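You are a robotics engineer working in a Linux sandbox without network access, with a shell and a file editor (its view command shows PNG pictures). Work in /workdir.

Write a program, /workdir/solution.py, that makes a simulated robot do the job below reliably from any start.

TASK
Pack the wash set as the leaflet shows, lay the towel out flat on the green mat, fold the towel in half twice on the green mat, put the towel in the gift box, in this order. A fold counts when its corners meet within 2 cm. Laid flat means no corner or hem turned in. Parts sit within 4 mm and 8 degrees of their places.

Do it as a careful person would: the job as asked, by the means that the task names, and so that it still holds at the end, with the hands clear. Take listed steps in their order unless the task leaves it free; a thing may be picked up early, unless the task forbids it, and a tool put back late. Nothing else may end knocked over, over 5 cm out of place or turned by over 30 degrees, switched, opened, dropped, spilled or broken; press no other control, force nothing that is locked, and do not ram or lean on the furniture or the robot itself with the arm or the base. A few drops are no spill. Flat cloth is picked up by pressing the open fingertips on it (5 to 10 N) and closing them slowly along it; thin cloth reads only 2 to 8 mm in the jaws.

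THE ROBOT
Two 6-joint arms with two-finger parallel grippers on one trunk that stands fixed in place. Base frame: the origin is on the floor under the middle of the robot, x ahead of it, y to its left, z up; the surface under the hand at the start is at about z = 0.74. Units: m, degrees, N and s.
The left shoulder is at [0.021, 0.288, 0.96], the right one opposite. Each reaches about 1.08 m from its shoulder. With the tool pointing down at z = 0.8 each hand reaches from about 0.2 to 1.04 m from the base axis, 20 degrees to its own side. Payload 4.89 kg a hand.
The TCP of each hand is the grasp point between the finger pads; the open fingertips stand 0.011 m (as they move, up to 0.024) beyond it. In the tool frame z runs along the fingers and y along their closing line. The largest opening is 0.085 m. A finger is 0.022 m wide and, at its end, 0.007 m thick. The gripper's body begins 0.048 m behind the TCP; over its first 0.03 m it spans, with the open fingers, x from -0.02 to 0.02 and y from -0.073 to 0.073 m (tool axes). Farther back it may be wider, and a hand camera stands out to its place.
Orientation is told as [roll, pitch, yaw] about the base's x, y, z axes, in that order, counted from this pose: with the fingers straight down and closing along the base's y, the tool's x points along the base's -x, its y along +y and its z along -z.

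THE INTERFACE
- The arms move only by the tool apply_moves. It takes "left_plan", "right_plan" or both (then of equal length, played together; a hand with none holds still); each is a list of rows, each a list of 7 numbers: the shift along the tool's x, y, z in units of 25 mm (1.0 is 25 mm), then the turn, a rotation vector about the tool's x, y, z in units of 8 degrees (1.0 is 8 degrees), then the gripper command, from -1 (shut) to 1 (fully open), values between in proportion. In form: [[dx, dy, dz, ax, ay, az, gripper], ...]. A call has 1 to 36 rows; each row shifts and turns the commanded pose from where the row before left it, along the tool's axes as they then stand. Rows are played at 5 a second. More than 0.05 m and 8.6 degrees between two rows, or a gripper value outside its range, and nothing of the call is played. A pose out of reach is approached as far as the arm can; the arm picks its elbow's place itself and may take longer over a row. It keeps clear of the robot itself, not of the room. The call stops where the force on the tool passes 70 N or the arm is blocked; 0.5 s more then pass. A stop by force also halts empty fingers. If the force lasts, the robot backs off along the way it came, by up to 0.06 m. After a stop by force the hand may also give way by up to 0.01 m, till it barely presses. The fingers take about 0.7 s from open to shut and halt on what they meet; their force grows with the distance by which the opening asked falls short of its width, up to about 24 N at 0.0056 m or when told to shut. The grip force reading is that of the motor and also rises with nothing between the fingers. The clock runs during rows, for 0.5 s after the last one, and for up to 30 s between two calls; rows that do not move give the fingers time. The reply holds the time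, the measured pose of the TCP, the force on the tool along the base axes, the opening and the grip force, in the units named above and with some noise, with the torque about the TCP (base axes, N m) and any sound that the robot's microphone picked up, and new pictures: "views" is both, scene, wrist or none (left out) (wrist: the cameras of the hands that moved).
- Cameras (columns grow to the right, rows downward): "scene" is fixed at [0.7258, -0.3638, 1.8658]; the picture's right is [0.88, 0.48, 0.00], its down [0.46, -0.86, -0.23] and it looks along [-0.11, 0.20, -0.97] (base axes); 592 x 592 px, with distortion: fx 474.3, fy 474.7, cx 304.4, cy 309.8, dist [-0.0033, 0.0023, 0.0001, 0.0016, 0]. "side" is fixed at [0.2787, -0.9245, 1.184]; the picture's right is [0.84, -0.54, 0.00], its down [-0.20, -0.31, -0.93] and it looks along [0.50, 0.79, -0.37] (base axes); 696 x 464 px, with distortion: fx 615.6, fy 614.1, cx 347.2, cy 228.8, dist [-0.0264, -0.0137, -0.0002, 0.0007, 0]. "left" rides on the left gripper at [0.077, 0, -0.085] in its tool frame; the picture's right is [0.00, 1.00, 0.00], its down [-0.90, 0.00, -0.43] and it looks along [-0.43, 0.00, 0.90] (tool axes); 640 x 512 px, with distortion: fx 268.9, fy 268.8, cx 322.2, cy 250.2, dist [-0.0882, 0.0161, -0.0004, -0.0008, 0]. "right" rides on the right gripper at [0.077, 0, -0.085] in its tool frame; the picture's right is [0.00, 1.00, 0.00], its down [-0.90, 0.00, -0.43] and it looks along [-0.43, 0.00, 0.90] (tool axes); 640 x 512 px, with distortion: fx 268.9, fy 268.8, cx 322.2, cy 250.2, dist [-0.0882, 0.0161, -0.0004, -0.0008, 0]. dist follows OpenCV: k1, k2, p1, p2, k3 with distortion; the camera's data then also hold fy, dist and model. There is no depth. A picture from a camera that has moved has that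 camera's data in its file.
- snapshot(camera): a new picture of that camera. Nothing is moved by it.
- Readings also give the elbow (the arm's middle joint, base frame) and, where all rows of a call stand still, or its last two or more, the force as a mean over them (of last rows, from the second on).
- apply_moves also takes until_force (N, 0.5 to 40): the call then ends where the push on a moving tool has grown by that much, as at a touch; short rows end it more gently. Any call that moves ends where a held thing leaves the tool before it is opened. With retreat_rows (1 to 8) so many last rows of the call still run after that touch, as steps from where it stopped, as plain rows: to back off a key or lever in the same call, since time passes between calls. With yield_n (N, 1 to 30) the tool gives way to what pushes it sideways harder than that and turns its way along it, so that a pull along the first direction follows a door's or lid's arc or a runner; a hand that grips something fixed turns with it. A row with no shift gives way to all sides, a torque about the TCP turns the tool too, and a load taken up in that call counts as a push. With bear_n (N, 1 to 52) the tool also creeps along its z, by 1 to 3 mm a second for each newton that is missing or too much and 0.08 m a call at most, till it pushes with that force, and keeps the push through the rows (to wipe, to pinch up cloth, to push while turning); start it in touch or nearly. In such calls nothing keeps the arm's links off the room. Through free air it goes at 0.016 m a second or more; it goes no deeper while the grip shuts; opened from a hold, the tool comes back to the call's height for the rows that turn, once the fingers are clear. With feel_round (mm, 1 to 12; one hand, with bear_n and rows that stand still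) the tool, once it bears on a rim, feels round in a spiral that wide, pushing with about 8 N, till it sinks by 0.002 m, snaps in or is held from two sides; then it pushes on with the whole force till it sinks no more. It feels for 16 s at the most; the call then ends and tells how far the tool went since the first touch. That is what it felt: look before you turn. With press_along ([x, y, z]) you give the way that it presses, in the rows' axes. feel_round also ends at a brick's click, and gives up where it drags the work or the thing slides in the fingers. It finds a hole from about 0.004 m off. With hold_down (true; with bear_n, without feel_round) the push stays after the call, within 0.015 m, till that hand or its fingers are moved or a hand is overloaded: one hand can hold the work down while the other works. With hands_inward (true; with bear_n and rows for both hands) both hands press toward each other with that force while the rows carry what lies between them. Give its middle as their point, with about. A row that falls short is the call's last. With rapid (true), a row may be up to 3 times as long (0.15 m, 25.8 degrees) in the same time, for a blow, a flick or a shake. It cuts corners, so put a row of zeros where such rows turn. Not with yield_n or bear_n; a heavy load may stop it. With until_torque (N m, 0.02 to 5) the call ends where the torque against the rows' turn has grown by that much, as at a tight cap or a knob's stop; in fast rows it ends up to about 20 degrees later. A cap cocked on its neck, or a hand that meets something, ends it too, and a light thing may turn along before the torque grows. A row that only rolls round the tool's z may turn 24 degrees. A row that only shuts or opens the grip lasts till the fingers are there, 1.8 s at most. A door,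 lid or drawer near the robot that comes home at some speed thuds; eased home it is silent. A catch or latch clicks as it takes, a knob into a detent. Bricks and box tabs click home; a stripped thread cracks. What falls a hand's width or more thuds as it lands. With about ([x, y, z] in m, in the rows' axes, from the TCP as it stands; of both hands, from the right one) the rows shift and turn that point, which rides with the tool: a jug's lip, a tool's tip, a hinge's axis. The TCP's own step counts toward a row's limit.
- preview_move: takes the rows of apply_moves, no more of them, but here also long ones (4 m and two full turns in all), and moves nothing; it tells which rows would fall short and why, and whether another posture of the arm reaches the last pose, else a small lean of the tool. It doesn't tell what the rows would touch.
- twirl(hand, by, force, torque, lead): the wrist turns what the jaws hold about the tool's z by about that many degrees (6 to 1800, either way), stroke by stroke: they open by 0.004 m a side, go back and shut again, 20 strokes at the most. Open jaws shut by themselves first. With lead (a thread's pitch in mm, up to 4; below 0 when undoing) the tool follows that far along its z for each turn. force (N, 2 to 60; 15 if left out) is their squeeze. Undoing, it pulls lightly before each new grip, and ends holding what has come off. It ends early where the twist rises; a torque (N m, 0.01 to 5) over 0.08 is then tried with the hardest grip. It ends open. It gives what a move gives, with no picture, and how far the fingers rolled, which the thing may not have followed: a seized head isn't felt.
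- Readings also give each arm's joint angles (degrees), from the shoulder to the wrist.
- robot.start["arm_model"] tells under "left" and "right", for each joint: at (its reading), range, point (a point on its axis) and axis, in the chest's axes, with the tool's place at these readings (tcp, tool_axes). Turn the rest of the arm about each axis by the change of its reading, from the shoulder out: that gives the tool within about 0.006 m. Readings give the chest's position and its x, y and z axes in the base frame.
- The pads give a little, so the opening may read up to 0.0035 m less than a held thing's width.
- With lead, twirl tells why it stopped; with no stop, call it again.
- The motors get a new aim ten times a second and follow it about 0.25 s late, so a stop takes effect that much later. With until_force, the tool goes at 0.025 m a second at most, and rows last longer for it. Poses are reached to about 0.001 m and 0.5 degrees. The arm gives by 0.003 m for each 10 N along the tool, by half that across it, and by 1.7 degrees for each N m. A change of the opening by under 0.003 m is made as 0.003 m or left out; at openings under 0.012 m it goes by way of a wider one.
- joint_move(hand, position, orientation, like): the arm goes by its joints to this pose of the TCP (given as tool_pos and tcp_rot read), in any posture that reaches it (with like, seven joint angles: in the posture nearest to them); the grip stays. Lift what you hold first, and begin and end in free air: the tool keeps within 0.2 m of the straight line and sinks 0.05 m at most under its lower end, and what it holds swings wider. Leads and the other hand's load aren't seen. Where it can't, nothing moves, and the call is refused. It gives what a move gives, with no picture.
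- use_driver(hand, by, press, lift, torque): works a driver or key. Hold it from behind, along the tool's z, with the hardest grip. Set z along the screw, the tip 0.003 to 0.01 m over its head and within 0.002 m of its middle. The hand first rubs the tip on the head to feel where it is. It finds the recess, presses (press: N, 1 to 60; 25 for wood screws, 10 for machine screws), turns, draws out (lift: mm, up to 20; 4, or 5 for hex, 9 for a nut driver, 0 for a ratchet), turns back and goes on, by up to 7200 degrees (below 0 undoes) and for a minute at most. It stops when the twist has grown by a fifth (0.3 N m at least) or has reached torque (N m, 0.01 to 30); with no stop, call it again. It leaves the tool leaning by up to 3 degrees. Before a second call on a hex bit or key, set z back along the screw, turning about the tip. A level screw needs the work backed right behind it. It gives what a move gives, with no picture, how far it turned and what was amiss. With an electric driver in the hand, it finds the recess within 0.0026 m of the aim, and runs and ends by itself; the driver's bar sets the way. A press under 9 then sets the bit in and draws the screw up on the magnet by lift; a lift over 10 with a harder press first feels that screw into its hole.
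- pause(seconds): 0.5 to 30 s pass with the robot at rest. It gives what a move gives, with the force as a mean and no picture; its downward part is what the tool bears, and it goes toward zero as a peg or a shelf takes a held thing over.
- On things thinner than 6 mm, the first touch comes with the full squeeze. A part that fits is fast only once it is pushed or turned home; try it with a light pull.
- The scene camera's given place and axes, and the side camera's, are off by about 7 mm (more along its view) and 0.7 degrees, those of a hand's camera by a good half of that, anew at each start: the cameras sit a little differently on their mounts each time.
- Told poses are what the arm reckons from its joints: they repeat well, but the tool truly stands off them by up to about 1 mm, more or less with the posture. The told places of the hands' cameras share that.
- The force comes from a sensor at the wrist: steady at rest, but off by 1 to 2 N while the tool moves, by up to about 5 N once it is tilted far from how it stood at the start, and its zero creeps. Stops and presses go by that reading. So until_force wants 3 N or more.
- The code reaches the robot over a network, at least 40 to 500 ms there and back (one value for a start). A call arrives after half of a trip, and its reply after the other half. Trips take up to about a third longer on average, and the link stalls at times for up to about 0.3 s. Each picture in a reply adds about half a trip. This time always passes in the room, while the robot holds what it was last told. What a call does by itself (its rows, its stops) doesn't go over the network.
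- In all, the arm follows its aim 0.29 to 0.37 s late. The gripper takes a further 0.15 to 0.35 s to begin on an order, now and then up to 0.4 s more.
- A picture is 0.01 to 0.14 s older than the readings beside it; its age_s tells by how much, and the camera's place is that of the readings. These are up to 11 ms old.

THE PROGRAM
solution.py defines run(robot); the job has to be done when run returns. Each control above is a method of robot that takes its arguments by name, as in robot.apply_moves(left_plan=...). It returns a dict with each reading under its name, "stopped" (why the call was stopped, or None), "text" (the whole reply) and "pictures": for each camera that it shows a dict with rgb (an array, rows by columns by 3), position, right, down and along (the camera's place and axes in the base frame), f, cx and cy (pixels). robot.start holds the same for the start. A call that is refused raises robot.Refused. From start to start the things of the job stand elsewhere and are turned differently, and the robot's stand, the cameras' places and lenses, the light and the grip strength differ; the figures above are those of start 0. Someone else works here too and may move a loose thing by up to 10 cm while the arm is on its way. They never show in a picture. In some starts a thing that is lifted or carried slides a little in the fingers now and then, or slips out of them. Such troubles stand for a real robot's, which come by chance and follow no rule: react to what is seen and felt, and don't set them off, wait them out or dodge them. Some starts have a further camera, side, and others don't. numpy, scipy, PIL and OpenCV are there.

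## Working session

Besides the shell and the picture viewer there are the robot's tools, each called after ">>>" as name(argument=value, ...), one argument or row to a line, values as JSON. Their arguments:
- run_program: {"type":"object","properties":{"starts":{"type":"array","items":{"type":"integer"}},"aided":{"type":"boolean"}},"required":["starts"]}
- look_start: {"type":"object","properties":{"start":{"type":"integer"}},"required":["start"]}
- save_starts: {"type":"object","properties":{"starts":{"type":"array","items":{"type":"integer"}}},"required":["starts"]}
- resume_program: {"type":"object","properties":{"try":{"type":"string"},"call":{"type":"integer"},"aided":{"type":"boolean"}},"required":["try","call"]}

Start 0 reads:
t: 0.0
left_tool_pos: [0.5799, 0.1281, 0.9867]
left_tcp_rot: [0.0, -0.1, 0.0]
left_force: [0.0, 0.0, 0.0]
left_ft_torque: [0.0, 0.0, 0.0]
left_finger_gap: 0.0853
left_grip_force: 0.1
left_joint angles: [16.3, 15.7, 0.0, 95.4, 111.1, 90.0, 16.3]
left_elbow: [0.1681, 0.3812, 1.3692]
right_tool_pos: [0.5363, -0.2584, 1.0844]
right_tcp_rot: [0.0, 0.0, 0.0]
right_force: [0.0, 0.0, 0.0]
right_ft_torque: [0.0, 0.0, 0.0]
right_finger_gap: 0.0853
right_grip_force: 0.2
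right_joint angles: [3.3, -0.4, 0.0, 98.9, 98.6, 90.0, 3.3]
right_elbow: [0.0569, -0.4131, 1.385]
chest position: [0.0001, 0.0, 0.9599]
chest axes: [[1.0, -0.0002, 0.0], [0.0002, 1.0, 0.0], [0.0, 0.0, 1.0]]
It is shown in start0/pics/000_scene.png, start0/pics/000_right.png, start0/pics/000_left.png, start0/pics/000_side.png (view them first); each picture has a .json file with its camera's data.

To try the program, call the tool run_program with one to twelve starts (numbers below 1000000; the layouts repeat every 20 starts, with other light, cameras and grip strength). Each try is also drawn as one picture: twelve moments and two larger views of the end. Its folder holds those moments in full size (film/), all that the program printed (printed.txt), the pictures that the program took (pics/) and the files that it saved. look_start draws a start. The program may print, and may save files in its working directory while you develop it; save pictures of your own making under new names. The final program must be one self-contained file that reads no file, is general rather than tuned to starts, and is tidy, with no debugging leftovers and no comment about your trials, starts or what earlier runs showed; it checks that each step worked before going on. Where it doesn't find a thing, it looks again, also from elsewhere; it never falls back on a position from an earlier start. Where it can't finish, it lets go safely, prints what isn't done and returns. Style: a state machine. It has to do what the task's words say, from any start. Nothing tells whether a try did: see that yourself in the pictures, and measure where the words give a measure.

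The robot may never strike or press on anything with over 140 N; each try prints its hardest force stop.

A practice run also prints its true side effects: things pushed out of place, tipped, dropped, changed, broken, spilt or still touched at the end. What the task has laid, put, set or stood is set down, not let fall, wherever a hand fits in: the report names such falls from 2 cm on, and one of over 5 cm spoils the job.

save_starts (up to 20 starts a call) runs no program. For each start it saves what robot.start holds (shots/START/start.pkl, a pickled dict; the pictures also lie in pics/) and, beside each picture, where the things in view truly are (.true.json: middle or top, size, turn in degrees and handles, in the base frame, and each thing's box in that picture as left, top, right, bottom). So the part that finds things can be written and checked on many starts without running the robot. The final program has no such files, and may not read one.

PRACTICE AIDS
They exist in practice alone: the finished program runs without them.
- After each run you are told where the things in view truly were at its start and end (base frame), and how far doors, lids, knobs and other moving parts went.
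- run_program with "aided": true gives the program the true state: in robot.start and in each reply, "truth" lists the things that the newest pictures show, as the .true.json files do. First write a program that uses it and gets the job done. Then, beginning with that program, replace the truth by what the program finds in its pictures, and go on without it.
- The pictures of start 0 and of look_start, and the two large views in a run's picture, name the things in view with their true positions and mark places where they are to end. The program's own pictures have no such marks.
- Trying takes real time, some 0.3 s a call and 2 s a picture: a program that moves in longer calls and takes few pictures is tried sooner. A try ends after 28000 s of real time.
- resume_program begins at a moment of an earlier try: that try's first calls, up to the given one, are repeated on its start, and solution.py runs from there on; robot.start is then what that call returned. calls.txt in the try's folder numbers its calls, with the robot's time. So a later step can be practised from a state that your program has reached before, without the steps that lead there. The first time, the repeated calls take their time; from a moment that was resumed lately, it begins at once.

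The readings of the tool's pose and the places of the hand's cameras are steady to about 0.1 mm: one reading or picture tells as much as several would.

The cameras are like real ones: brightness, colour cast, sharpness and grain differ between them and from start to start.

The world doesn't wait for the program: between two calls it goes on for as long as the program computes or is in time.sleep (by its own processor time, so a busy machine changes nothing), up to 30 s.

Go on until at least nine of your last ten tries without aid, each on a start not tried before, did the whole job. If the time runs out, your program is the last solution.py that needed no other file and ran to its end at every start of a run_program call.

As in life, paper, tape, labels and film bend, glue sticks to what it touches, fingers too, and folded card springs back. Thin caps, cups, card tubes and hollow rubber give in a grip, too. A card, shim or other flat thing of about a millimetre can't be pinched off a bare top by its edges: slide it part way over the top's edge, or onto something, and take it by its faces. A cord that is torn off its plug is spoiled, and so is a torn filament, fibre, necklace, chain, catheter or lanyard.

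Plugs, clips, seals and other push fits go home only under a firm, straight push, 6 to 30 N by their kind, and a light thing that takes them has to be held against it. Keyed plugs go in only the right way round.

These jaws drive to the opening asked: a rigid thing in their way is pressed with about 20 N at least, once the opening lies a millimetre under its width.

```bash
cd /workdir; ls -laR . | head -60; nproc; free -g; python3 -c "import cv2, numpy, scipy; print(cv2.__version__, numpy.__version__, scipy.__version__)"; pip list 2>/dev/null
```

```text
.:
total 16
drwxr-xr-x  4 agent agent 4096 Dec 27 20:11 .
drwxr-xr-x 22 root  root  4096 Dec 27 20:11 ..
drwxr-xr-x  2 agent agent 4096 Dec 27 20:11 pics
drwxr-xr-x  3 agent agent 4096 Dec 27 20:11 start0

./pics:
total 8
drwxr-xr-x 2 agent agent 4096 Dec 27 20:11 .
drwxr-xr-x 4 agent agent 4096 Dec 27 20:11 ..

./start0:
total 12
drwxr-xr-x 3 agent agent 4096 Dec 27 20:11 .
drwxr-xr-x 4 agent agent 4096 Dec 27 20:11 ..
drwxr-xr-x 2 agent agent 4096 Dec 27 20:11 pics

./start0/pics:
total 1852
drwxr-xr-x 2 agent agent   4096 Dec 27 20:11 .
drwxr-xr-x 3 agent agent   4096 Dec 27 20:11 ..
-rw-r--r-- 1 agent agent    276 Jan  1  1970 000_left.json
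-rw-r--r-- 1 agent agent 476660 Jan  1  1970 000_left.png
-rw-r--r-- 1 agent agent    274 Jan  1  1970 000_right.json
-rw-r--r-- 1 agent agent 440511 Jan  1  1970 000_right.png
-rw-r--r-- 1 agent agent    276 Jan  1  1970 000_scene.json
-rw-r--r-- 1 agent agent 510238 Jan  1  1970 000_scene.png
-rw-r--r-- 1 agent agent    277 Jan  1  1970 000_side.json
-rw-r--r-- 1 agent agent 435980 Jan  1  1970 000_side.png
2
               total        used        free      shared  buff/cache   available
Mem:               3           0           3           0           0           3
Swap:              0           0           0
4.12.0 2.3.5 1.16.1
```

View /workdir/start0/pics/000_scene.png

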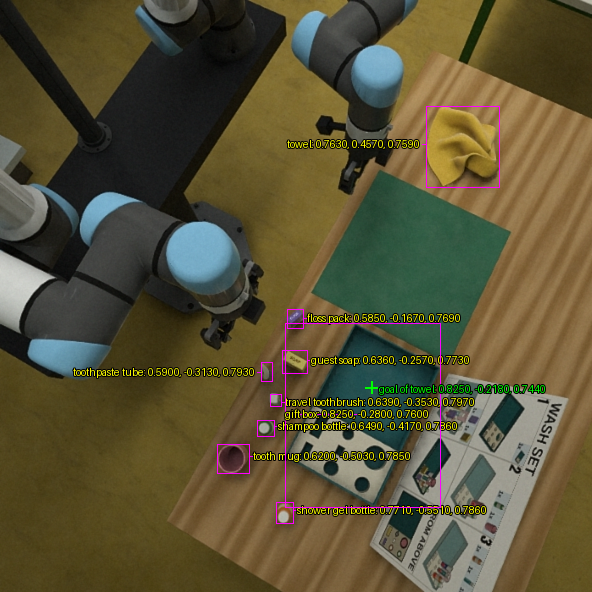

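View /workdir/start0/pics/000_right.png

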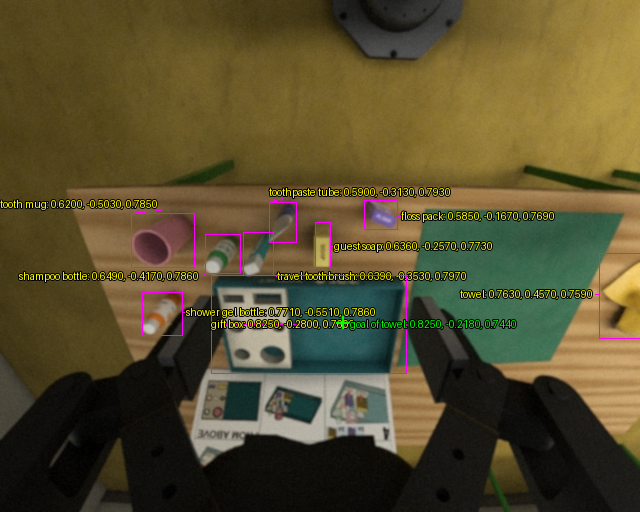

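View /workdir/start0/pics/000_left.png

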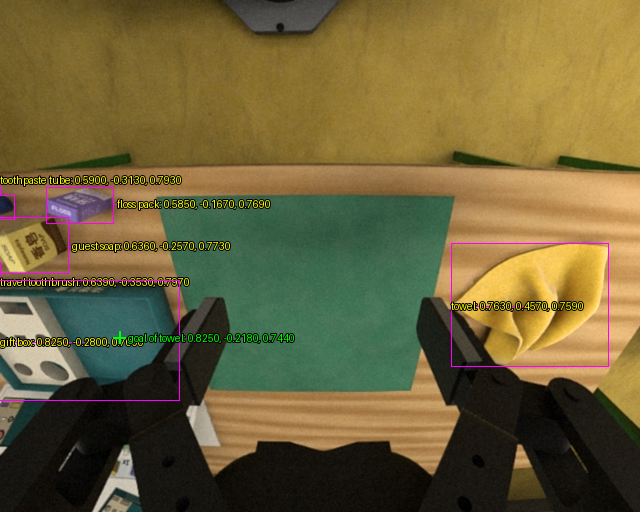

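View /workdir/start0/pics/000_side.png

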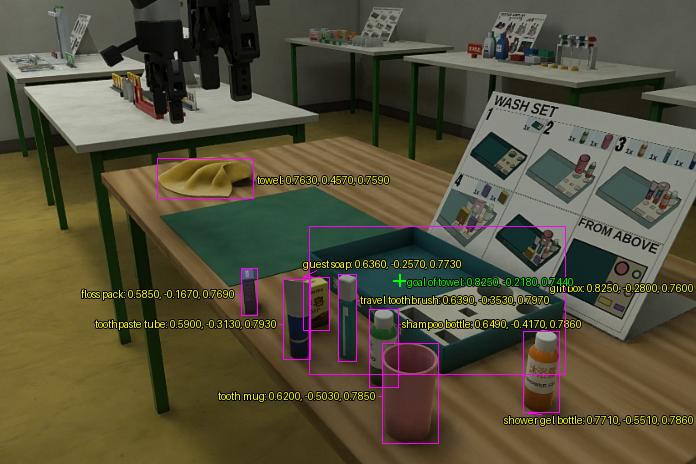

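>>> save_starts(
  starts=[0,1,2,3,4,5,6,7,8,9,10,11,12,13,14,15,16,17,18,19],
)

```text
shots/0: start.pkl, pics/000_scene.true.json, pics/000_right.true.json, pics/000_left.true.json, pics/000_side.true.json
shots/1: start.pkl, pics/000_scene.true.json, pics/000_right.true.json, pics/000_left.true.json, pics/000_side.true.json
shots/2: start.pkl, pics/000_scene.true.json, pics/000_right.true.json, pics/000_left.true.json, pics/000_side.true.json
shots/3: start.pkl, pics/000_scene.true.json, pics/000_right.true.json, pics/000_left.true.json, pics/000_side.true.json
shots/4: start.pkl, pics/000_scene.true.json, pics/000_right.true.json, pics/000_left.true.json, pics/000_side.true.json
shots/5: start.pkl, pics/000_scene.true.json, pics/000_right.true.json, pics/000_left.true.json, pics/000_side.true.json
shots/6: start.pkl, pics/000_scene.true.json, pics/000_right.true.json, pics/000_left.true.json, pics/000_side.true.json
shots/7: start.pkl, pics/000_scene.true.json, pics/000_right.true.json, pics/000_left.true.json, pics/000_side.true.json
shots/8: start.pkl, pics/000_scene.true.json, pics/000_right.true.json, pics/000_left.true.json, pics/000_side.true.json
shots/9: start.pkl, pics/000_scene.true.json, pics/000_right.true.json, pics/000_left.true.json, pics/000_side.true.json
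shots/10: start.pkl, pics/000_scene.true.json, pics/000_right.true.json, pics/000_left.true.json, pics/000_side.true.json
shots/11: start.pkl, pics/000_scene.true.json, pics/000_right.true.json, pics/000_left.true.json, pics/000_side.true.json
shots/12: start.pkl, pics/000_scene.true.json, pics/000_right.true.json, pics/000_left.true.json, pics/000_side.true.json
shots/13: start.pkl, pics/000_scene.true.json, pics/000_right.true.json, pics/000_left.true.json, pics/000_side.true.json
shots/14: start.pkl, pics/000_scene.true.json, pics/000_right.true.json, pics/000_left.true.json, pics/000_side.true.json
shots/15: start.pkl, pics/000_scene.true.json, pics/000_right.true.json, pics/000_left.true.json, pics/000_side.true.json
shots/16: start.pkl, pics/000_scene.true.json, pics/000_right.true.json, pics/000_left.true.json, pics/000_side.true.json
shots/17: start.pkl, pics/000_scene.true.json, pics/000_right.true.json, pics/000_left.true.json, pics/000_side.true.json
shots/18: start.pkl, pics/000_scene.true.json, pics/000_right.true.json, pics/000_left.true.json, pics/000_side.true.json
shots/19: start.pkl, pics/000_scene.true.json, pics/000_right.true.json, pics/000_left.true.json, pics/000_side.true.json
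```

```bash
cd /workdir; cat start0/pics/*.json; ls -R shots | head -40
```

```text
{"position": [0.5043, 0.1281, 1.071], "right": [0.0012, 1.0, -0.0007], "down": [0.9023, -0.0008, 0.4313], "along": [0.4313, -0.0012, -0.9023], "f": 268.9, "cx": 322.2, "cy": 250.2, "fy": 268.8, "dist": [-0.0882, 0.0161, -0.0004, -0.0008, 0], "model": "radial", "age_s": 0.042}{"position": [0.4599, -0.2581, 1.168], "right": [0.001, 1.0, 0.0002], "down": [0.9026, -0.001, 0.4305], "along": [0.4305, -0.0004, -0.9026], "f": 268.9, "cx": 322.2, "cy": 250.2, "fy": 268.8, "dist": [-0.0882, 0.0161, -0.0004, -0.0008, 0], "model": "radial", "age_s": 0.026}{"position": [0.7258, -0.3638, 1.8658], "right": [0.8793, 0.4762, 0.0], "down": [0.4632, -0.8552, -0.2326], "along": [-0.1108, 0.2045, -0.9726], "f": 474.3, "cx": 304.4, "cy": 309.8, "fy": 474.7, "dist": [-0.0033, 0.0023, 0.0001, 0.0016, 0], "model": "radial", "age_s": 0.028}{"position": [0.2787, -0.9245, 1.184], "right": [0.8448, -0.535, 0.0], "down": [-0.1959, -0.3093, -0.9306], "along": [0.4979, 0.7862, -0.3661], "f": 615.6, "cx": 347.2, "cy": 228.8, "fy": 614.1, "dist": [-0.0264, -0.0137, -0.0002, 0.0007, 0], "model": "radial", "age_s": 0.018}shots:
0
1
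10
11
12
13
14
15
16
17
18
19
2
3
4
5
6
7
8
9

shots/0:
pics
start.pkl

shots/0/pics:
000_left.json
000_left.png
000_left.true.json
000_right.json
000_right.png
000_right.true.json
000_scene.json
000_scene.png
000_scene.true.json
000_side.json
000_side.png
000_side.true.json
```

```bash
cd /workdir; cat shots/0/pics/000_scene.true.json; echo; python3 -c "
import pickle
d=pickle.load(open('shots/0/start.pkl','rb'))
for k,v in d.items():
    if k=='pictures':
        for c,p in v.items(): print(c,{a:(b if a!='rgb' else b.shape) for a,b in p.items()})
    else: print(repr(k),v)
"
```

```text
{"time_s": 0.0, "things": [{"name": "tooth mug", "centre": [0.62, -0.503, 0.785], "size": [0.058, 0.057, 0.09], "yaw": -72.0, "tilt": 0, "foot_top_z": [0.74, 0.83], "box": [217, 444, 249, 473]}, {"name": "shampoo bottle", "centre": [0.649, -0.417, 0.786], "size": [0.032, 0.032, 0.092], "yaw": 130.0, "tilt": 0, "foot_top_z": [0.74, 0.832], "box": [257, 420, 274, 436]}, {"name": "shower gel bottle", "centre": [0.771, -0.551, 0.786], "size": [0.032, 0.032, 0.092], "yaw": -139.0, "tilt": 0, "foot_top_z": [0.74, 0.832], "box": [276, 502, 293, 523]}, {"name": "toothpaste tube", "centre": [0.59, -0.313, 0.793], "size": [0.037, 0.025, 0.106], "yaw": 129.0, "tilt": 0, "foot_top_z": [0.74, 0.846], "box": [261, 362, 272, 381]}, {"name": "travel toothbrush", "centre": [0.639, -0.353, 0.797], "size": [0.02, 0.016, 0.115], "yaw": -66.0, "tilt": 0, "foot_top_z": [0.74, 0.855], "box": [270, 394, 281, 406]}, {"name": "guest soap", "centre": [0.636, -0.257, 0.773], "size": [0.051, 0.023, 0.066], "yaw": 0.0, "tilt": 0, "foot_top_z": [0.74, 0.806], "box": [282, 350, 307, 373]}, {"name": "floss pack", "centre": [0.585, -0.167, 0.769], "size": [0.037, 0.017, 0.058], "yaw": 69.0, "tilt": 0, "foot_top_z": [0.74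, 0.798], "box": [287, 309, 303, 328]}, {"name": "towel", "centre": [0.763, 0.457, 0.759], "corners": [[0.854, 0.427, 0.764], [0.803, 0.536, 0.753], [0.649, 0.524, 0.754], [0.751, 0.326, 0.743]], "top_z": 0.796, "own_corners": [[0.733, 0.541, 0.745], [0.813, 0.446, 0.742], [0.751, 0.326, 0.743], [0.667, 0.498, 0.744]], "lies_open": 0.35, "box": [426, 106, 499, 187]}, {"name": "green mat", "top": [0.77, 0.105, 0.742], "size": [0.38, 0.37], "yaw": -90.0}, {"name": "gift box", "top": [0.825, -0.218, 0.744], "size": [0.204, 0.208], "yaw": -90.0}, {"name": "gift box", "centre": [0.825, -0.28, 0.76], "size": [0.34, 0.22, 0.04], "yaw": -90.0, "tilt": 0, "foot_top_z": [0.74, 0.78], "box": [285, 323, 440, 507]}]}
'stopped' None
'text' t: 0.0
left_tool_pos: [0.5799, 0.1281, 0.9867]
left_tcp_rot: [0.0, -0.1, 0.0]
left_force: [0.0, 0.0, 0.0]
left_ft_torque: [0.0, 0.0, 0.0]
left_finger_gap: 0.0853
left_grip_force: 0.1
left_joint angles: [16.3, 15.7, 0.0, 95.4, 111.1, 90.0, 16.3]
left_elbow: [0.1681, 0.3812, 1.3692]
right_tool_pos: [0.5363, -0.2584, 1.0844]
right_tcp_rot: [0.0, 0.0, 0.0]
right_force: [0.0, 0.0, 0.0]
right_ft_torque: [0.0, 0.0, 0.0]
right_finger_gap: 0.0853
right_grip_force: 0.2
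right_joint angles: [3.3, -0.4, 0.0, 98.9, 98.6, 90.0, 3.3]
right_elbow: [0.0569, -0.4131, 1.385]
chest position: [0.0001, 0.0, 0.9599]
chest axes: [[1.0, -0.0002, 0.0], [0.0002, 1.0, 0.0], [0.0, 0.0, 1.0]]
't' 0.0
'left_tool_pos' [0.5799, 0.1281, 0.9867]
'left_tcp_rot' [0.0, -0.1, 0.0]
'left_force' [0.0, 0.0, 0.0]
'left_ft_torque' [0.0, 0.0, 0.0]
'left_finger_gap' 0.0853
'left_grip_force' 0.1
'left_joint angles' [16.3, 15.7, 0.0, 95.4, 111.1, 90.0, 16.3]
'left_elbow' [0.1681, 0.3812, 1.3692]
'right_tool_pos' [0.5363, -0.2584, 1.0844]
'right_tcp_rot' [0.0, 0.0, 0.0]
'right_force' [0.0, 0.0, 0.0]
'right_ft_torque' [0.0, 0.0, 0.0]
'right_finger_gap' 0.0853
'right_grip_force' 0.2
'right_joint angles' [3.3, -0.4, 0.0, 98.9, 98.6, 90.0, 3.3]
'right_elbow' [0.0569, -0.4131, 1.385]
'chest position' [0.0001, 0.0, 0.9599]
'chest axes' [[1.0, -0.0002, 0.0], [0.0002, 1.0, 0.0], [0.0, 0.0, 1.0]]
scene {'position': array([ 0.7258, -0.3638,  1.8658]), 'right': array([0.8793, 0.4762, 0.    ]), 'down': array([ 0.4632, -0.8552, -0.2326]), 'along': array([-0.1108,  0.2045, -0.9726]), 'f': 474.3, 'cx': 304.4, 'cy': 309.8, 'fy': 474.7, 'dist': array([-0.0033,  0.0023,  0.0001,  0.0016,  0.    ]), 'model': 'radial', 'age_s': 0.028, 'rgb': (592, 592, 3)}
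right {'position': array([ 0.4599, -0.2581,  1.168 ]), 'right': array([1.e-03, 1.e+00, 2.e-04]), 'down': array([ 0.9026, -0.001 ,  0.4305]), 'along': array([ 4.305e-01, -4.000e-04, -9.026e-01]), 'f': 268.9, 'cx': 322.2, 'cy': 250.2, 'fy': 268.8, 'dist': array([-0.0882,  0.0161, -0.0004, -0.0008,  0.    ]), 'model': 'radial', 'age_s': 0.026, 'rgb': (512, 640, 3)}
left {'position': array([0.5043, 0.1281, 1.071 ]), 'right': array([ 1.2e-03,  1.0e+00, -7.0e-04]), 'down': array([ 9.023e-01, -8.000e-04,  4.313e-01]), 'along': array([ 0.4313, -0.0012, -0.9023]), 'f': 268.9, 'cx': 322.2, 'cy': 250.2, 'fy': 268.8, 'dist': array([-0.0882,  0.0161, -0.0004, -0.0008,  0.    ]), 'model': 'radial', 'age_s': 0.042, 'rgb': (512, 640, 3)}
side {'position': array([ 0.2787, -0.9245,  1.184 ]), 'right': array([ 0.8448, -0.535 ,  0.    ]), 'down': array([-0.1959, -0.3093, -0.9306]), 'along': array([ 0.4979,  0.7862, -0.3661]), 'f': 615.6, 'cx': 347.2, 'cy': 228.8, 'fy': 614.1, 'dist': array([-0.0264, -0.0137, -0.0002,  0.0007,  0.    ]), 'model': 'radial', 'age_s': 0.018, 'rgb': (464, 696, 3)}
'arm_model' {'left': {'at': [16.31, 15.68, 0.0, 95.35, 111.09, 89.98, 16.27], 'range': [[-170.0, 170.0], [-95.0, 112.0], [0.0, 0.0], [2.0, 164.0], [-66.0, 273.0], [-170.0, 170.0], [-175.0, 175.0]], 'point': [[0.06, 0.42, 0.0], [0.0213, 0.2876, 0.0], [0.0213, 0.2876, 0.0], [0.1683, 0.381, 0.4092], [0.5194, 0.2783, 0.2685], [0.4838, 0.1564, 0.2685], [0.5798, 0.1283, 0.1686]], 'axis': [[0.0, 0.0, -1.0], [0.2808, 0.9598, 0.0], [0.0, 0.0, 0.0], [0.2808, 0.9598, 0.0], [-0.2808, -0.9598, 0.0], [0.9598, -0.2808, 0.0011], [-0.0009, 0.0006, 1.0]], 'slides': [False, False, False, False, False, False, False], 'tcp': [0.58, 0.1282, 0.0266], 'tool_axes': [[-1.0, 0.0006, -0.0009], [0.0006, 1.0, -0.0006], [0.0009, -0.0006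, -1.0]]}, 'right': {'at': [3.28, -0.36, 0.0, 98.95, 98.58, 89.99, 3.29], 'range': [[-170.0, 170.0], [-95.0, 112.0], [0.0, 0.0], [2.0, 164.0], [-66.0, 273.0], [-170.0, 170.0], [-175.0, 175.0]], 'point': [[0.06, -0.42, 0.0], [0.0521, -0.2822, 0.0], [0.0521, -0.2822, 0.0], [0.0569, -0.4132, 0.425], [0.4439, -0.391, 0.3665], [0.4366, -0.2642, 0.3665], [0.5365, -0.2585, 0.2665]], 'axis': [[0.0, 0.0, 1.0], [-0.0572, 0.9984, 0.0], [0.0, 0.0, 0.0], [-0.0572, 0.9984, 0.0], [0.0572, -0.9984, 0.0], [-0.9984, -0.0572, 0.0001], [-0.0001, 0.0003, -1.0]], 'slides': [False, False, False, False, False, False, False], 'tcp': [0.5365, -0.2584, 0.1244], 'tool_axes': [[-1.0, 0.0002, 0.0001], [0.0002, 1.0, 0.0003], [-0.0001, 0.0003, -1.0]]}}
```

```bash
cd /workdir; mkdir -p dev v; cat > dev/mont.py <<'E'
import pickle,cv2,numpy as np,sys
for cam in ['scene','side']:
  for g in range(0,20,4):
    ims=[]
    for s in range(g,g+4):
        d=pickle.load(open(f'shots/{s}/start.pkl','rb'))
        im=d['pictures'][cam]['rgb'][:,:,::-1].copy()
        h,w=im.shape[:2]
        print(s,cam,im.shape,d['pictures'][cam]['position'],d['pictures'][cam]['f'])
        cv2.putText(im,str(s),(5,25),0,1,(255,255,255),2)
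        ims.append(im)
    H=max(i.shape[0] for i in ims);W=max(i.shape[1] for i in ims)
    ims=[cv2.copyMakeBorder(i,0,H-i.shape[0],0,W-i.shape[1],0) for i in ims]
    cv2.imwrite(f'v/{cam}_{g}.png',np.vstack([np.hstack(ims[:2]),np.hstack(ims[2:])]))
E
python3 dev/mont.py
```

```text
0 scene (592, 592, 3) [ 0.7258 -0.3638  1.8658] 474.3
1 scene (592, 592, 3) [ 0.4425 -0.2441  1.8557] 420.7
2 scene (592, 592, 3) [0.6446 0.2387 1.8552] 452.5
3 scene (592, 592, 3) [0.8256 0.0517 1.8872] 500.5
4 scene (592, 592, 3) [0.6548 0.2303 1.8534] 440.8
5 scene (592, 592, 3) [ 0.6065 -0.282   1.8694] 509.9
6 scene (592, 592, 3) [0.604  0.0373 1.9499] 520.5
7 scene (592, 592, 3) [0.5509 0.4249 1.8303] 476.4
8 scene (592, 592, 3) [0.8854 0.0479 1.9442] 496.2
9 scene (592, 592, 3) [0.5388 0.1949 1.8442] 516.0
10 scene (592, 592, 3) [0.5175 0.068  1.8864] 446.4
11 scene (592, 592, 3) [ 0.6315 -0.071   1.8799] 437.6
12 scene (592, 592, 3) [0.3689 0.0798 1.8422] 506.7
13 scene (592, 592, 3) [0.5425 0.3536 1.8106] 468.3
14 scene (592, 592, 3) [0.3304 0.1984 2.2589] 690.4
15 scene (592, 592, 3) [ 0.5814 -0.4164  1.9113] 458.1
16 scene (592, 592, 3) [0.4697 0.088  1.881 ] 542.8
17 scene (592, 592, 3) [0.5838 0.3303 1.8708] 480.6
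18 scene (592, 592, 3) [0.923  0.1458 1.8918] 480.3
19 scene (592, 592, 3) [0.6266 0.0418 1.8612] 493.4
0 side (464, 696, 3) [ 0.2787 -0.9245  1.184 ] 615.6
1 side (464, 696, 3) [ 0.427 -0.941  1.175] 520.7
2 side (464, 696, 3) [0.5679 0.9383 1.2821] 509.6
3 side (464, 696, 3) [-0.0258  0.8207  1.0701] 571.8
4 side (464, 696, 3) [0.5153 0.899  1.1717] 554.2
5 side (464, 696, 3) [0.6357 0.9065 1.2075] 527.6
6 side (464, 696, 3) [ 0.3431 -0.7655  1.2953] 564.7
7 side (464, 696, 3) [ 0.1365 -0.6607  1.1907] 615.6
8 side (464, 696, 3) [ 0.1787 -1.2734  1.1208] 615.6
9 side (464, 696, 3) [ 0.2538 -0.8251  1.2847] 525.2
10 side (464, 696, 3) [0.3001 0.7904 1.1393] 592.5
11 side (464, 696, 3) [0.2718 1.0781 1.3017] 615.6
12 side (464, 696, 3) [0.1011 0.7195 1.1812] 592.1
13 side (464, 696, 3) [0.4765 0.9076 1.198 ] 552.3
14 side (464, 696, 3) [ 0.346  -1.0504  1.3589] 573.3
15 side (464, 696, 3) [0.091  1.0973 1.1559] 615.6
16 side (464, 696, 3) [0.4404 0.8808 1.2613] 501.2
17 side (464, 696, 3) [0.2872 0.8929 1.2852] 552.4
18 side (464, 696, 3) [0.2646 1.2471 1.1201] 615.6
19 side (464, 696, 3) [ 0.4195 -0.8075  1.2865] 493.4
```

View /workdir/v/scene_0.png

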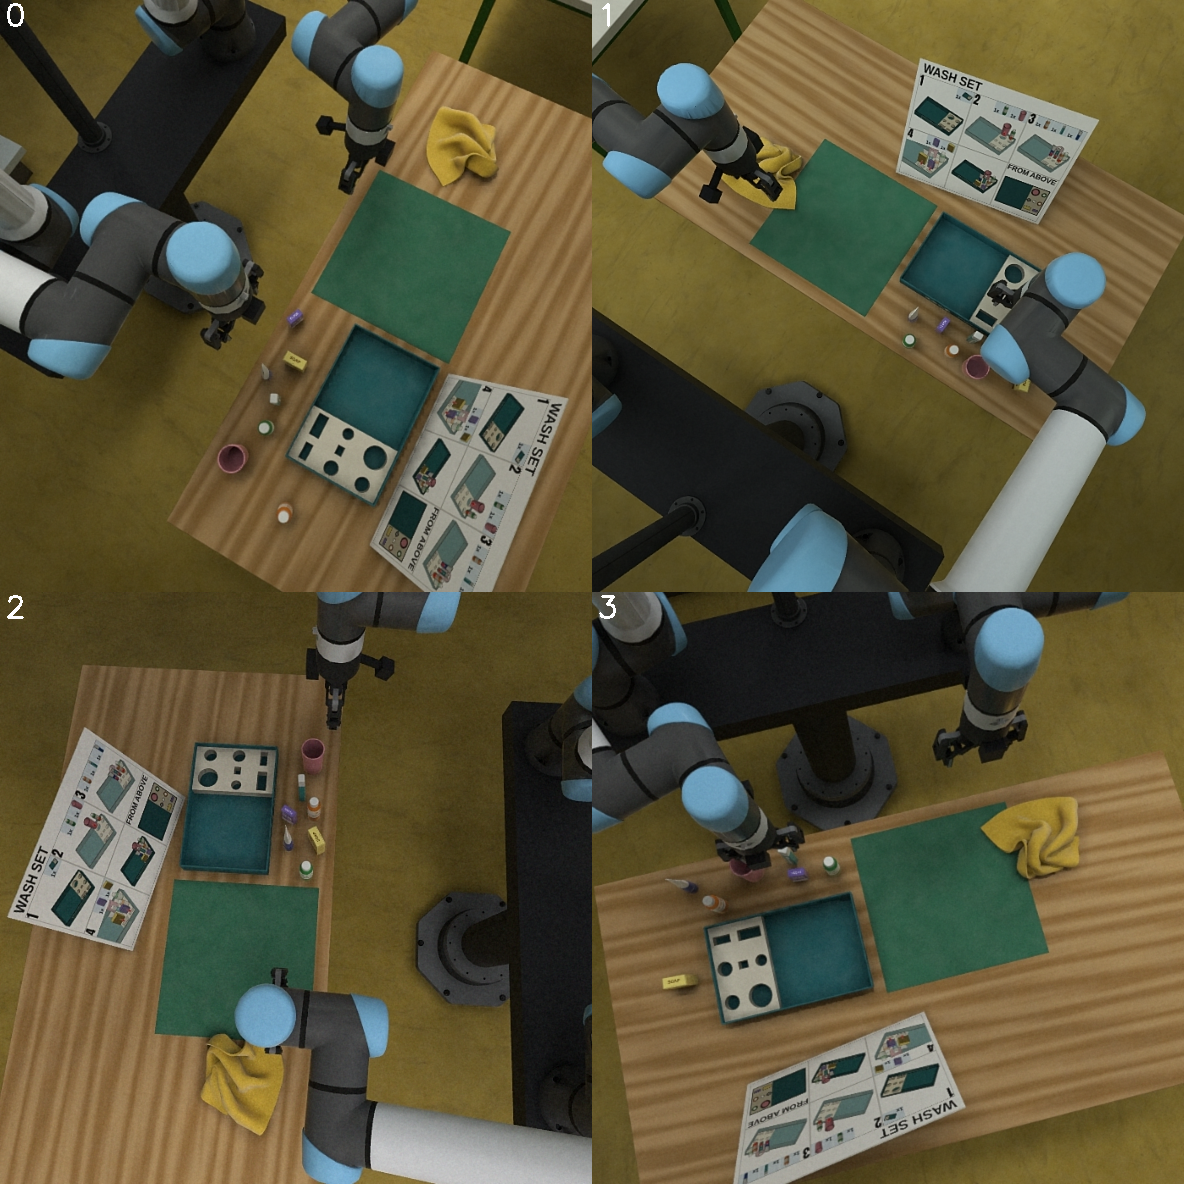

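View /workdir/v/side_0.png

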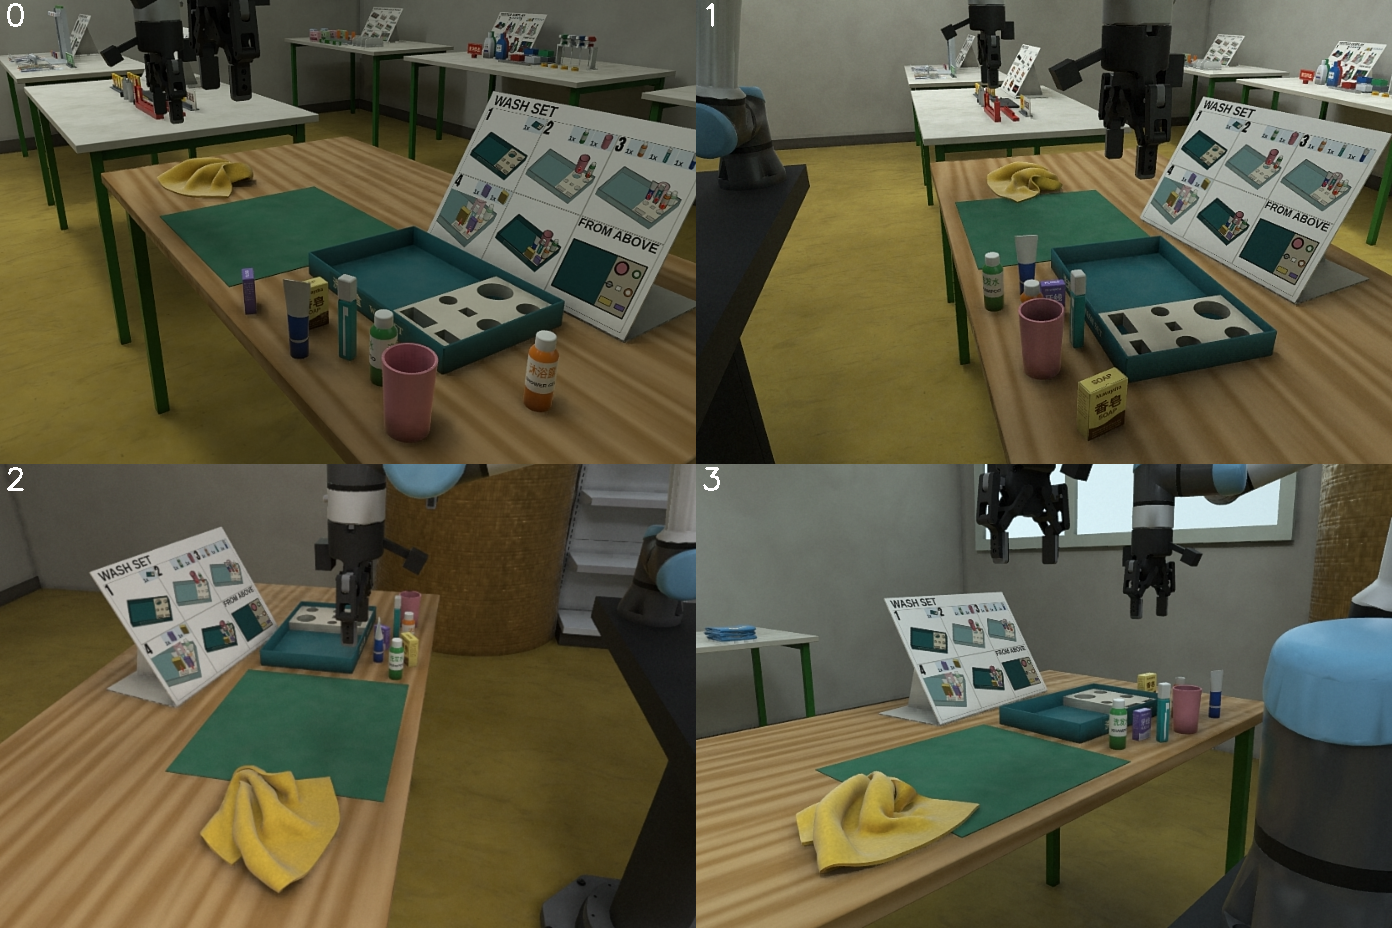

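```bash
cd /workdir; cat > dev/tr.py <<'E'
import json,pickle,numpy as np
def truth(s):
    T={}
    import glob
    for f in sorted(glob.glob(f'/workdir/shots/{s}/pics/000_*.true.json')):
        for t in json.load(open(f))['things']:
            k=t['name']+('_top' if 'top' in t else '')
            T[k]=t
    return T
if __name__=='__main__':
  for s in range(20):
    T=truth(s); d=pickle.load(open(f'/workdir/shots/{s}/start.pkl','rb'))
    print(s,'chest',d['chest position'],d['chest axes'][0],'L',d['left_tool_pos'],d['left_tcp_rot'],'R',d['right_tool_pos'],d['right_tcp_rot'])
    print('   box',T['gift box']['centre'],T['gift box']['yaw'],T['gift box']['size'],'mat',T['green mat_top']['top'],T['green mat_top']['size'],T['green mat_top']['yaw'],'towel',T['towel']['centre'],T['towel']['lies_open'])
    print('   ',' '.join(f"{k.split()[-2][:5]}{k.split()[-1][:3]}({v['centre'][0]:.2f},{v['centre'][1]:.2f},{v['yaw']:.0f})" for k,v in T.items() if 'tilt' in v and k!='gift box'))
E
python3 dev/tr.py; python3 - <<'E'
import sys; sys.path.insert(0,'/workdir/dev')
from tr import *
import collections
S=collections.defaultdict(set)
for s in range(20):
    for k,v in truth(s).items():
        if 'size' in v: S[k].add((tuple(v['size']),v.get('tilt')))
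for k in S: print(k,S[k])
E
```

```text
0 chest [0.0001, 0.0, 0.9599] [1.0, -0.0002, 0.0] L [0.5799, 0.1281, 0.9867] [0.0, -0.1, 0.0] R [0.5363, -0.2584, 1.0844] [0.0, 0.0, 0.0]
   box [0.825, -0.28, 0.76] -90.0 [0.34, 0.22, 0.04] mat [0.77, 0.105, 0.742] [0.38, 0.37] -90.0 towel [0.763, 0.457, 0.759] 0.35
    toothmug(0.62,-0.50,-72) shampbot(0.65,-0.42,130) gelbot(0.77,-0.55,-139) toothtub(0.59,-0.31,129) travetoo(0.64,-0.35,-66) guestsoa(0.64,-0.26,0) flosspac(0.58,-0.17,69)
1 chest [-0.0001, 0.0002, 0.96] [1.0, -0.0002, 0.0] L [0.6194, 0.2119, 1.041] [-0.1, 0.0, 0.0] R [0.6848, -0.3777, 1.0129] [-0.1, 0.0, 0.0]
   box [0.775, -0.28, 0.76] -90.0 [0.34, 0.22, 0.04] mat [0.72, 0.105, 0.742] [0.38, 0.37] -90.0 towel [0.742, 0.375, 0.758] 0.37
    toothmug(0.57,-0.39,-103) shampbot(0.54,-0.22,53) gelbot(0.58,-0.32,8) toothtub(0.60,-0.19,-7) travetoo(0.63,-0.35,-88) guestsoa(0.61,-0.51,16) flosspac(0.62,-0.27,-4)
2 chest [0.0, -0.0001, 0.9601] [1.0, -0.0002, 0.0] L [0.6963, 0.2621, 0.9952] [0.0, 0.0, 0.0] R [0.6286, -0.3199, 1.0783] [0.0, 0.0, 0.0]
   box [0.875, -0.23, 0.76] -90.0 [0.34, 0.22, 0.04] mat [0.82, 0.155, 0.742] [0.38, 0.37] -90.0 towel [0.803, 0.422, 0.759] 0.37
    toothmug(0.67,-0.37,72) shampbot(0.67,-0.07,-80) gelbot(0.66,-0.23,-23) toothtub(0.72,-0.14,104) travetoo(0.69,-0.28,-84) guestsoa(0.65,-0.15,-60) flosspac(0.72,-0.21,-32)
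3 chest [-0.0, -0.0001, 0.9599] [1.0, -0.0002, 0.0] L [0.4935, 0.2657, 1.0825] [0.0, 0.0, 0.0] R [0.5457, -0.1287, 0.9869] [0.0, 0.0, 0.0]
   box [0.725, -0.18, 0.76] -90.0 [0.34, 0.22, 0.04] mat [0.67, 0.205, 0.742] [0.38, 0.37] -90.0 towel [0.605, 0.449, 0.758] 0.37
    toothmug(0.51,-0.22,44) shampbot(0.55,-0.04,-28) gelbot(0.57,-0.31,-108) toothtub(0.51,-0.37,-112) travetoo(0.51,-0.13,-116) guestsoa(0.72,-0.42,87) flosspac(0.55,-0.12,-96)
4 chest [-0.0001, 0.0, 0.96] [1.0, -0.0002, 0.0] L [0.6697, 0.2966, 1.0455] [0.1, -0.1, -0.1] R [0.5641, -0.217, 1.0876] [0.0, 0.1, 0.0]
tooth mug {((0.058, 0.057, 0.09), 0)}
shampoo bottle {((0.032, 0.032, 0.092), 5), ((0.032, 0.032, 0.092), 0)}
shower gel bottle {((0.032, 0.032, 0.092), 0)}
toothpaste tube {((0.037, 0.025, 0.106), 0)}
travel toothbrush {((0.02, 0.016, 0.115), 0)}
guest soap {((0.051, 0.023, 0.066), 0)}
floss pack {((0.037, 0.017, 0.058), 0)}
green mat_top {((0.38, 0.37), None)}
gift box_top {((0.204, 0.208), None)}
gift box {((0.34, 0.22, 0.04), 0)}
leaflet {((0.42, 0.193, 0.265), 0)}Traceback (most recent call last):
  File "/workdir/dev/tr.py", line 14, in <module>
    print('   box',T['gift box']['centre'],T['gift box']['yaw'],T['gift box']['size'],'mat',T['green mat_top']['top'],T['green mat_top']['size'],T['green mat_top']['yaw'],'towel',T['towel']['centre'],T['towel']['lies_open'])
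                   ~^^^^^^^^^^^^
KeyError: 'gift box'
```

```bash
cd /workdir; cat > dev/cam.py <<'E'
import numpy as np,cv2,pickle,json
def proj(c,P):
    P=np.asarray(P,float); d=P-np.array(c['position'])
    x=d@np.array(c['right']);y=d@np.array(c['down']);z=d@np.array(c['along'])
    x=x/z;y=y/z;k1,k2,p1,p2,k3=c['dist'];r2=x*x+y*y;q=1+k1*r2+k2*r2*r2+k3*r2**3
    return np.stack([c['f']*(x*q+2*p1*x*y+p2*(r2+2*x*x))+c['cx'],c['fy']*(y*q+p1*(r2+2*y*y)+2*p2*x*y)+c['cy']],-1)
def ortho(c,x0,x1,y0,y1,z,res):
    xs=np.arange(x1,x0,-res);ys=np.arange(y1,y0,-res)
    X,Y=np.meshgrid(xs,ys,indexing='ij')
    uv=proj(c,np.stack([X,Y,np.full_like(X,z)],-1)).astype(np.float32)
    return cv2.remap(c['rgb'],uv[...,0],uv[...,1],cv2.INTER_CUBIC)
def start(s): return pickle.load(open(f'/workdir/shots/{s}/start.pkl','rb'))
def loadpic(p):
    c=json.load(open(p+'.json')); c['rgb']=cv2.imread(p+'.png')[:,:,::-1].copy(); return c
def grid(ims,n):
    H=max(i.shape[0] for i in ims);W=max(i.shape[1] for i in ims)
    ims=[cv2.copyMakeBorder(i,0,H-i.shape[0],0,W-i.shape[1],0) for i in ims]
    while len(ims)%n: ims.append(np.zeros_like(ims[0]))
    return np.vstack([np.hstack(ims[i:i+n]) for i in range(0,len(ims),n)])
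def save(n,im): cv2.imwrite('/workdir/v/'+n+'.png',np.ascontiguousarray(im[:,:,::-1]))
E
cd dev; python3 - <<'E'
from cam import *
ims=[]
for s in range(20):
    im=ortho(start(s)['pictures']['scene'],0.45,1.2,-0.7,0.7,0.74,0.0035)
    cv2.putText(im,str(s),(5,25),0,1,(255,255,255),2); ims.append(im)
save('all',grid(ims,4))
im=start(1)['pictures']['side']['rgb'][85:310,435:680]
im0=start(0)['pictures']['side']['rgb'][85:345,425:696]
save('leaf',grid([cv2.resize(im,None,fx=3,fy=3,interpolation=cv2.INTER_CUBIC),cv2.resize(im0,None,fx=3,fy=3,interpolation=cv2.INTER_CUBIC)],2))
E
```

```text
(no output)
```

```bash
cd /workdir; python3 - <<'E'
import sys; sys.path.insert(0,'/workdir/dev')
from tr import *
for s in range(20):
    T=truth(s); d=pickle.load(open(f'/workdir/shots/{s}/start.pkl','rb'))
    g=lambda a,b: T.get(a,{}).get(b)
    print(s,'box',g('gift box','centre'),g('gift box','yaw'),g('gift box_top','top'),'mat',g('green mat_top','top'),g('green mat_top','yaw'),'tow',g('towel','centre'),g('towel','lies_open'),'leaf',g('leaflet','centre'),g('leaflet','yaw'))
    print('   ',' '.join(f"{k.split()[0][:6]}({v['centre'][0]:.2f},{v['centre'][1]:.2f},{v['yaw']:.0f}{'T' if v['tilt'] else ''})" for k,v in T.items() if 'tilt' in v and k not in('gift box','leaflet')))
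E
```

```text
0 box [0.825, -0.28, 0.76] -90.0 [0.825, -0.218, 0.744] mat [0.77, 0.105, 0.742] -90.0 tow [0.763, 0.457, 0.759] 0.35 leaf None None
    tooth(0.62,-0.50,-72) shampo(0.65,-0.42,130) shower(0.77,-0.55,-139) toothp(0.59,-0.31,129) travel(0.64,-0.35,-66) guest(0.64,-0.26,0) floss(0.58,-0.17,69)
1 box [0.775, -0.28, 0.76] -90.0 [0.775, -0.218, 0.744] mat [0.72, 0.105, 0.742] -90.0 tow [0.742, 0.375, 0.758] 0.37 leaf None None
    tooth(0.57,-0.39,-103) shampo(0.54,-0.22,53) shower(0.58,-0.32,8) toothp(0.60,-0.19,-7) travel(0.63,-0.35,-88) guest(0.61,-0.51,16) floss(0.62,-0.27,-4)
2 box [0.875, -0.23, 0.76] -90.0 [0.875, -0.168, 0.744] mat [0.82, 0.155, 0.742] -90.0 tow [0.803, 0.422, 0.759] 0.37 leaf None None
    tooth(0.67,-0.37,72) shampo(0.67,-0.07,-80) shower(0.66,-0.23,-23) toothp(0.72,-0.14,104) travel(0.69,-0.28,-84) guest(0.65,-0.15,-60) floss(0.72,-0.21,-32)
3 box [0.725, -0.18, 0.76] -90.0 [0.725, -0.118, 0.744] mat [0.67, 0.205, 0.742] -90.0 tow [0.605, 0.449, 0.758] 0.37 leaf None None
    tooth(0.51,-0.22,44) shampo(0.55,-0.04,-28) shower(0.57,-0.31,-108) toothp(0.51,-0.37,-112) travel(0.51,-0.13,-116) guest(0.72,-0.42,87) floss(0.55,-0.12,-96)
4 box None None [0.875, -0.218, 0.744] mat [0.82, 0.105, 0.742] -90.0 tow [0.801, 0.359, 0.759] 0.37 leaf None None
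    tooth(0.69,-0.47,-111) shampo(0.65,-0.11,24) shower(0.65,-0.35,-9) toothp(0.72,-0.21,-164) travel(0.68,-0.30,-93) guest(0.63,-0.16,-10) floss(0.71,-0.15,143)
5 box [0.875, -0.28, 0.76] -90.0 [0.875, -0.218, 0.744] mat [0.82, 0.105, 0.742] -90.0 tow [0.786, 0.403, 0.759] 0.36 leaf None None
    tooth(0.62,-0.40,-177) shampo(0.66,-0.19,11) shower(0.74,-0.55,-156) toothp(0.71,-0.13,-45) travel(0.69,-0.24,-74) guest(0.66,-0.32,-68) floss(0.71,-0.41,-167)
6 box [0.925, -0.18, 0.76] -90.0 [0.925, -0.118, 0.744] mat [0.87, 0.205, 0.742] -90.0 tow [0.81, 0.483, 0.758] 0.37 leaf None None
    tooth(0.73,-0.35,-85) shampo(0.69,-0.16,81) shower(0.67,-0.27,-60) toothp(0.71,-0.03,147) travel(0.78,-0.25,-75) guest(0.72,-0.22,161) floss(0.77,-0.11,48)
7 box [0.825, -0.18, 0.76] -90.0 [0.825, -0.118, 0.744] mat [0.77, 0.205, 0.742] -90.0 tow [0.784, 0.524, 0.758] 0.36 leaf None None
    tooth(0.62,-0.33,85) shampo(0.60,-0.02,101) shower(0.69,-0.39,63) toothp(0.62,-0.19,-125) travel(0.59,-0.14,-113) guest(0.64,-0.09,86) floss(0.65,-0.02,-61)
8 box [0.925, -0.33, 0.76] -90.0 [0.925, -0.268, 0.744] mat [0.87, 0.055, 0.742] -90.0 tow [0.915, 0.367, 0.757] 0.37 leaf None None
    tooth(0.76,-0.54,99) shampo(0.74,-0.42,61) shower(0.68,-0.17,28) toothp(0.76,-0.31,-45) travel(0.74,-0.36,-80) guest(0.75,-0.19,-118) floss(0.69,-0.27,-97)
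9 box [0.825, -0.33, 0.76] -90.0 [0.825, -0.268, 0.744] mat [0.77, 0.055, 0.742] -90.0 tow [0.742, 0.357, 0.757] 0.37 leaf [1.079, -0.238, 0.873] -97.0
    tooth(0.65,-0.50,-124) shampo(0.61,-0.18,-1) shower(0.65,-0.42,74) toothp(0.64,-0.26,7) travel(0.66,-0.34,-105) guest(0.61,-0.32,-79) floss(0.56,-0.17,88)
10 box [0.725, -0.38, 0.76] -90.0 [0.725, -0.318, 0.744] mat [0.67, 0.005, 0.742] -90.0 tow [0.699, 0.331, 0.757] 0.37 leaf None None
    tooth(0.54,-0.59,-151) shampo(0.57,-0.23,-111) shower(0.52,-0.52,114) toothp(0.56,-0.46,6) travel(0.57,-0.42,-90) guest(0.49,-0.37,89) floss(0.55,-0.33,-15)
11 box [0.925, -0.33, 0.76] -90.0 [0.925, -0.268, 0.744] mat [0.87, 0.055, 0.742] -90.0 tow [0.841, 0.357, 0.758] 0.37 leaf None None
    tooth(0.81,-0.55,-83) shampo(0.72,-0.15,100T) shower(0.72,-0.40,-8) toothp(0.69,-0.47,-76) travel(0.77,-0.40,-77) guest(0.75,-0.30,10) floss(0.69,-0.22,-75)
12 box [0.725, -0.33, 0.76] -90.0 [0.725, -0.268, 0.744] mat [0.67, 0.055, 0.742] -90.0 tow [0.652, 0.308, 0.758] 0.37 leaf None None
    tooth(0.52,-0.48,53) shampo(0.54,-0.28,13) shower(0.53,-0.22,-157) toothp(0.65,-0.54,-22) travel(0.56,-0.35,-106) guest(0.54,-0.41,179) floss(0.51,-0.35,-149)
13 box [0.825, -0.28, 0.76] -90.0 [0.825, -0.218, 0.744] mat [0.77, 0.105, 0.742] -90.0 tow [0.709, 0.383, 0.757] 0.38 leaf None None
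    tooth(0.65,-0.45,163) shampo(0.64,-0.37,60) shower(0.66,-0.19,41) toothp(0.59,-0.11,-73) travel(0.69,-0.30,-102) guest(0.59,-0.19,-156) floss(0.60,-0.28,142)
14 box None None [0.875, -0.318, 0.744] mat [0.82, 0.005, 0.742] -90.0 tow [0.852, 0.294, 0.758] 0.38 leaf None None
    tooth(0.69,-0.58,9) shampo(0.68,-0.47,70) shower(0.66,-0.20,-176) toothp(0.71,-0.29,126) travel(0.73,-0.41,-74) guest(0.69,-0.36,112) floss(0.66,-0.26,-84)
15 box None None [0.925, -0.268, 0.744] mat [0.87, 0.055, 0.742] -90.0 tow [0.806, 0.359, 0.758] 0.36 leaf None None
    tooth(0.77,-0.58,-18) shampo(0.77,-0.21,-46) shower(0.69,-0.42,70) toothp(0.70,-0.26,-3) travel(0.76,-0.38,-88) guest(0.76,-0.31,-76) floss(0.70,-0.18,-93)
16 box [0.725, -0.28, 0.76] -90.0 [0.725, -0.218, 0.744] mat [0.67, 0.105, 0.742] -90.0 tow [0.685, 0.378, 0.758] 0.36 leaf None None
    tooth(0.55,-0.50,36) shampo(0.58,-0.13,-149) shower(0.55,-0.40,29) toothp(0.55,-0.27,180) travel(0.48,-0.28,-78) guest(0.51,-0.14,179) floss(0.54,-0.20,75)
17 box None None [0.875, -0.118, 0.744] mat [0.82, 0.205, 0.742] -90.0 tow [0.831, 0.468, 0.757] 0.39 leaf None None
    tooth(0.71,-0.36,-103) shampo(0.61,-0.04,89) shower(0.65,-0.27,-64) toothp(0.71,-0.05,-15) travel(0.73,-0.12,-94) guest(0.65,-0.14,-131) floss(0.71,-0.17,-56)
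18 box [0.775, -0.28, 0.76] -90.0 [0.775, -0.218, 0.744] mat [0.72, 0.105, 0.742] -90.0 tow [0.742, 0.356, 0.758] 0.38 leaf None None
    tooth(0.68,-0.55,-123) shampo(0.56,-0.17,-160) shower(0.60,-0.43,-50) toothp(0.62,-0.14,121) travel(0.62,-0.33,-77) guest(0.57,-0.35,-49) floss(0.60,-0.27,64)
19 box None None [0.875, -0.218, 0.744] mat [0.82, 0.105, 0.742] -90.0 tow [0.875, 0.393, 0.76] 0.34 leaf None None
    tooth(0.66,-0.28,76) shampo(0.65,-0.15,-167) shower(0.73,-0.46,48) toothp(0.73,-0.27,-98) travel(0.74,-0.34,-85) guest(0.71,-0.40,11) floss(0.71,-0.15,22)
```

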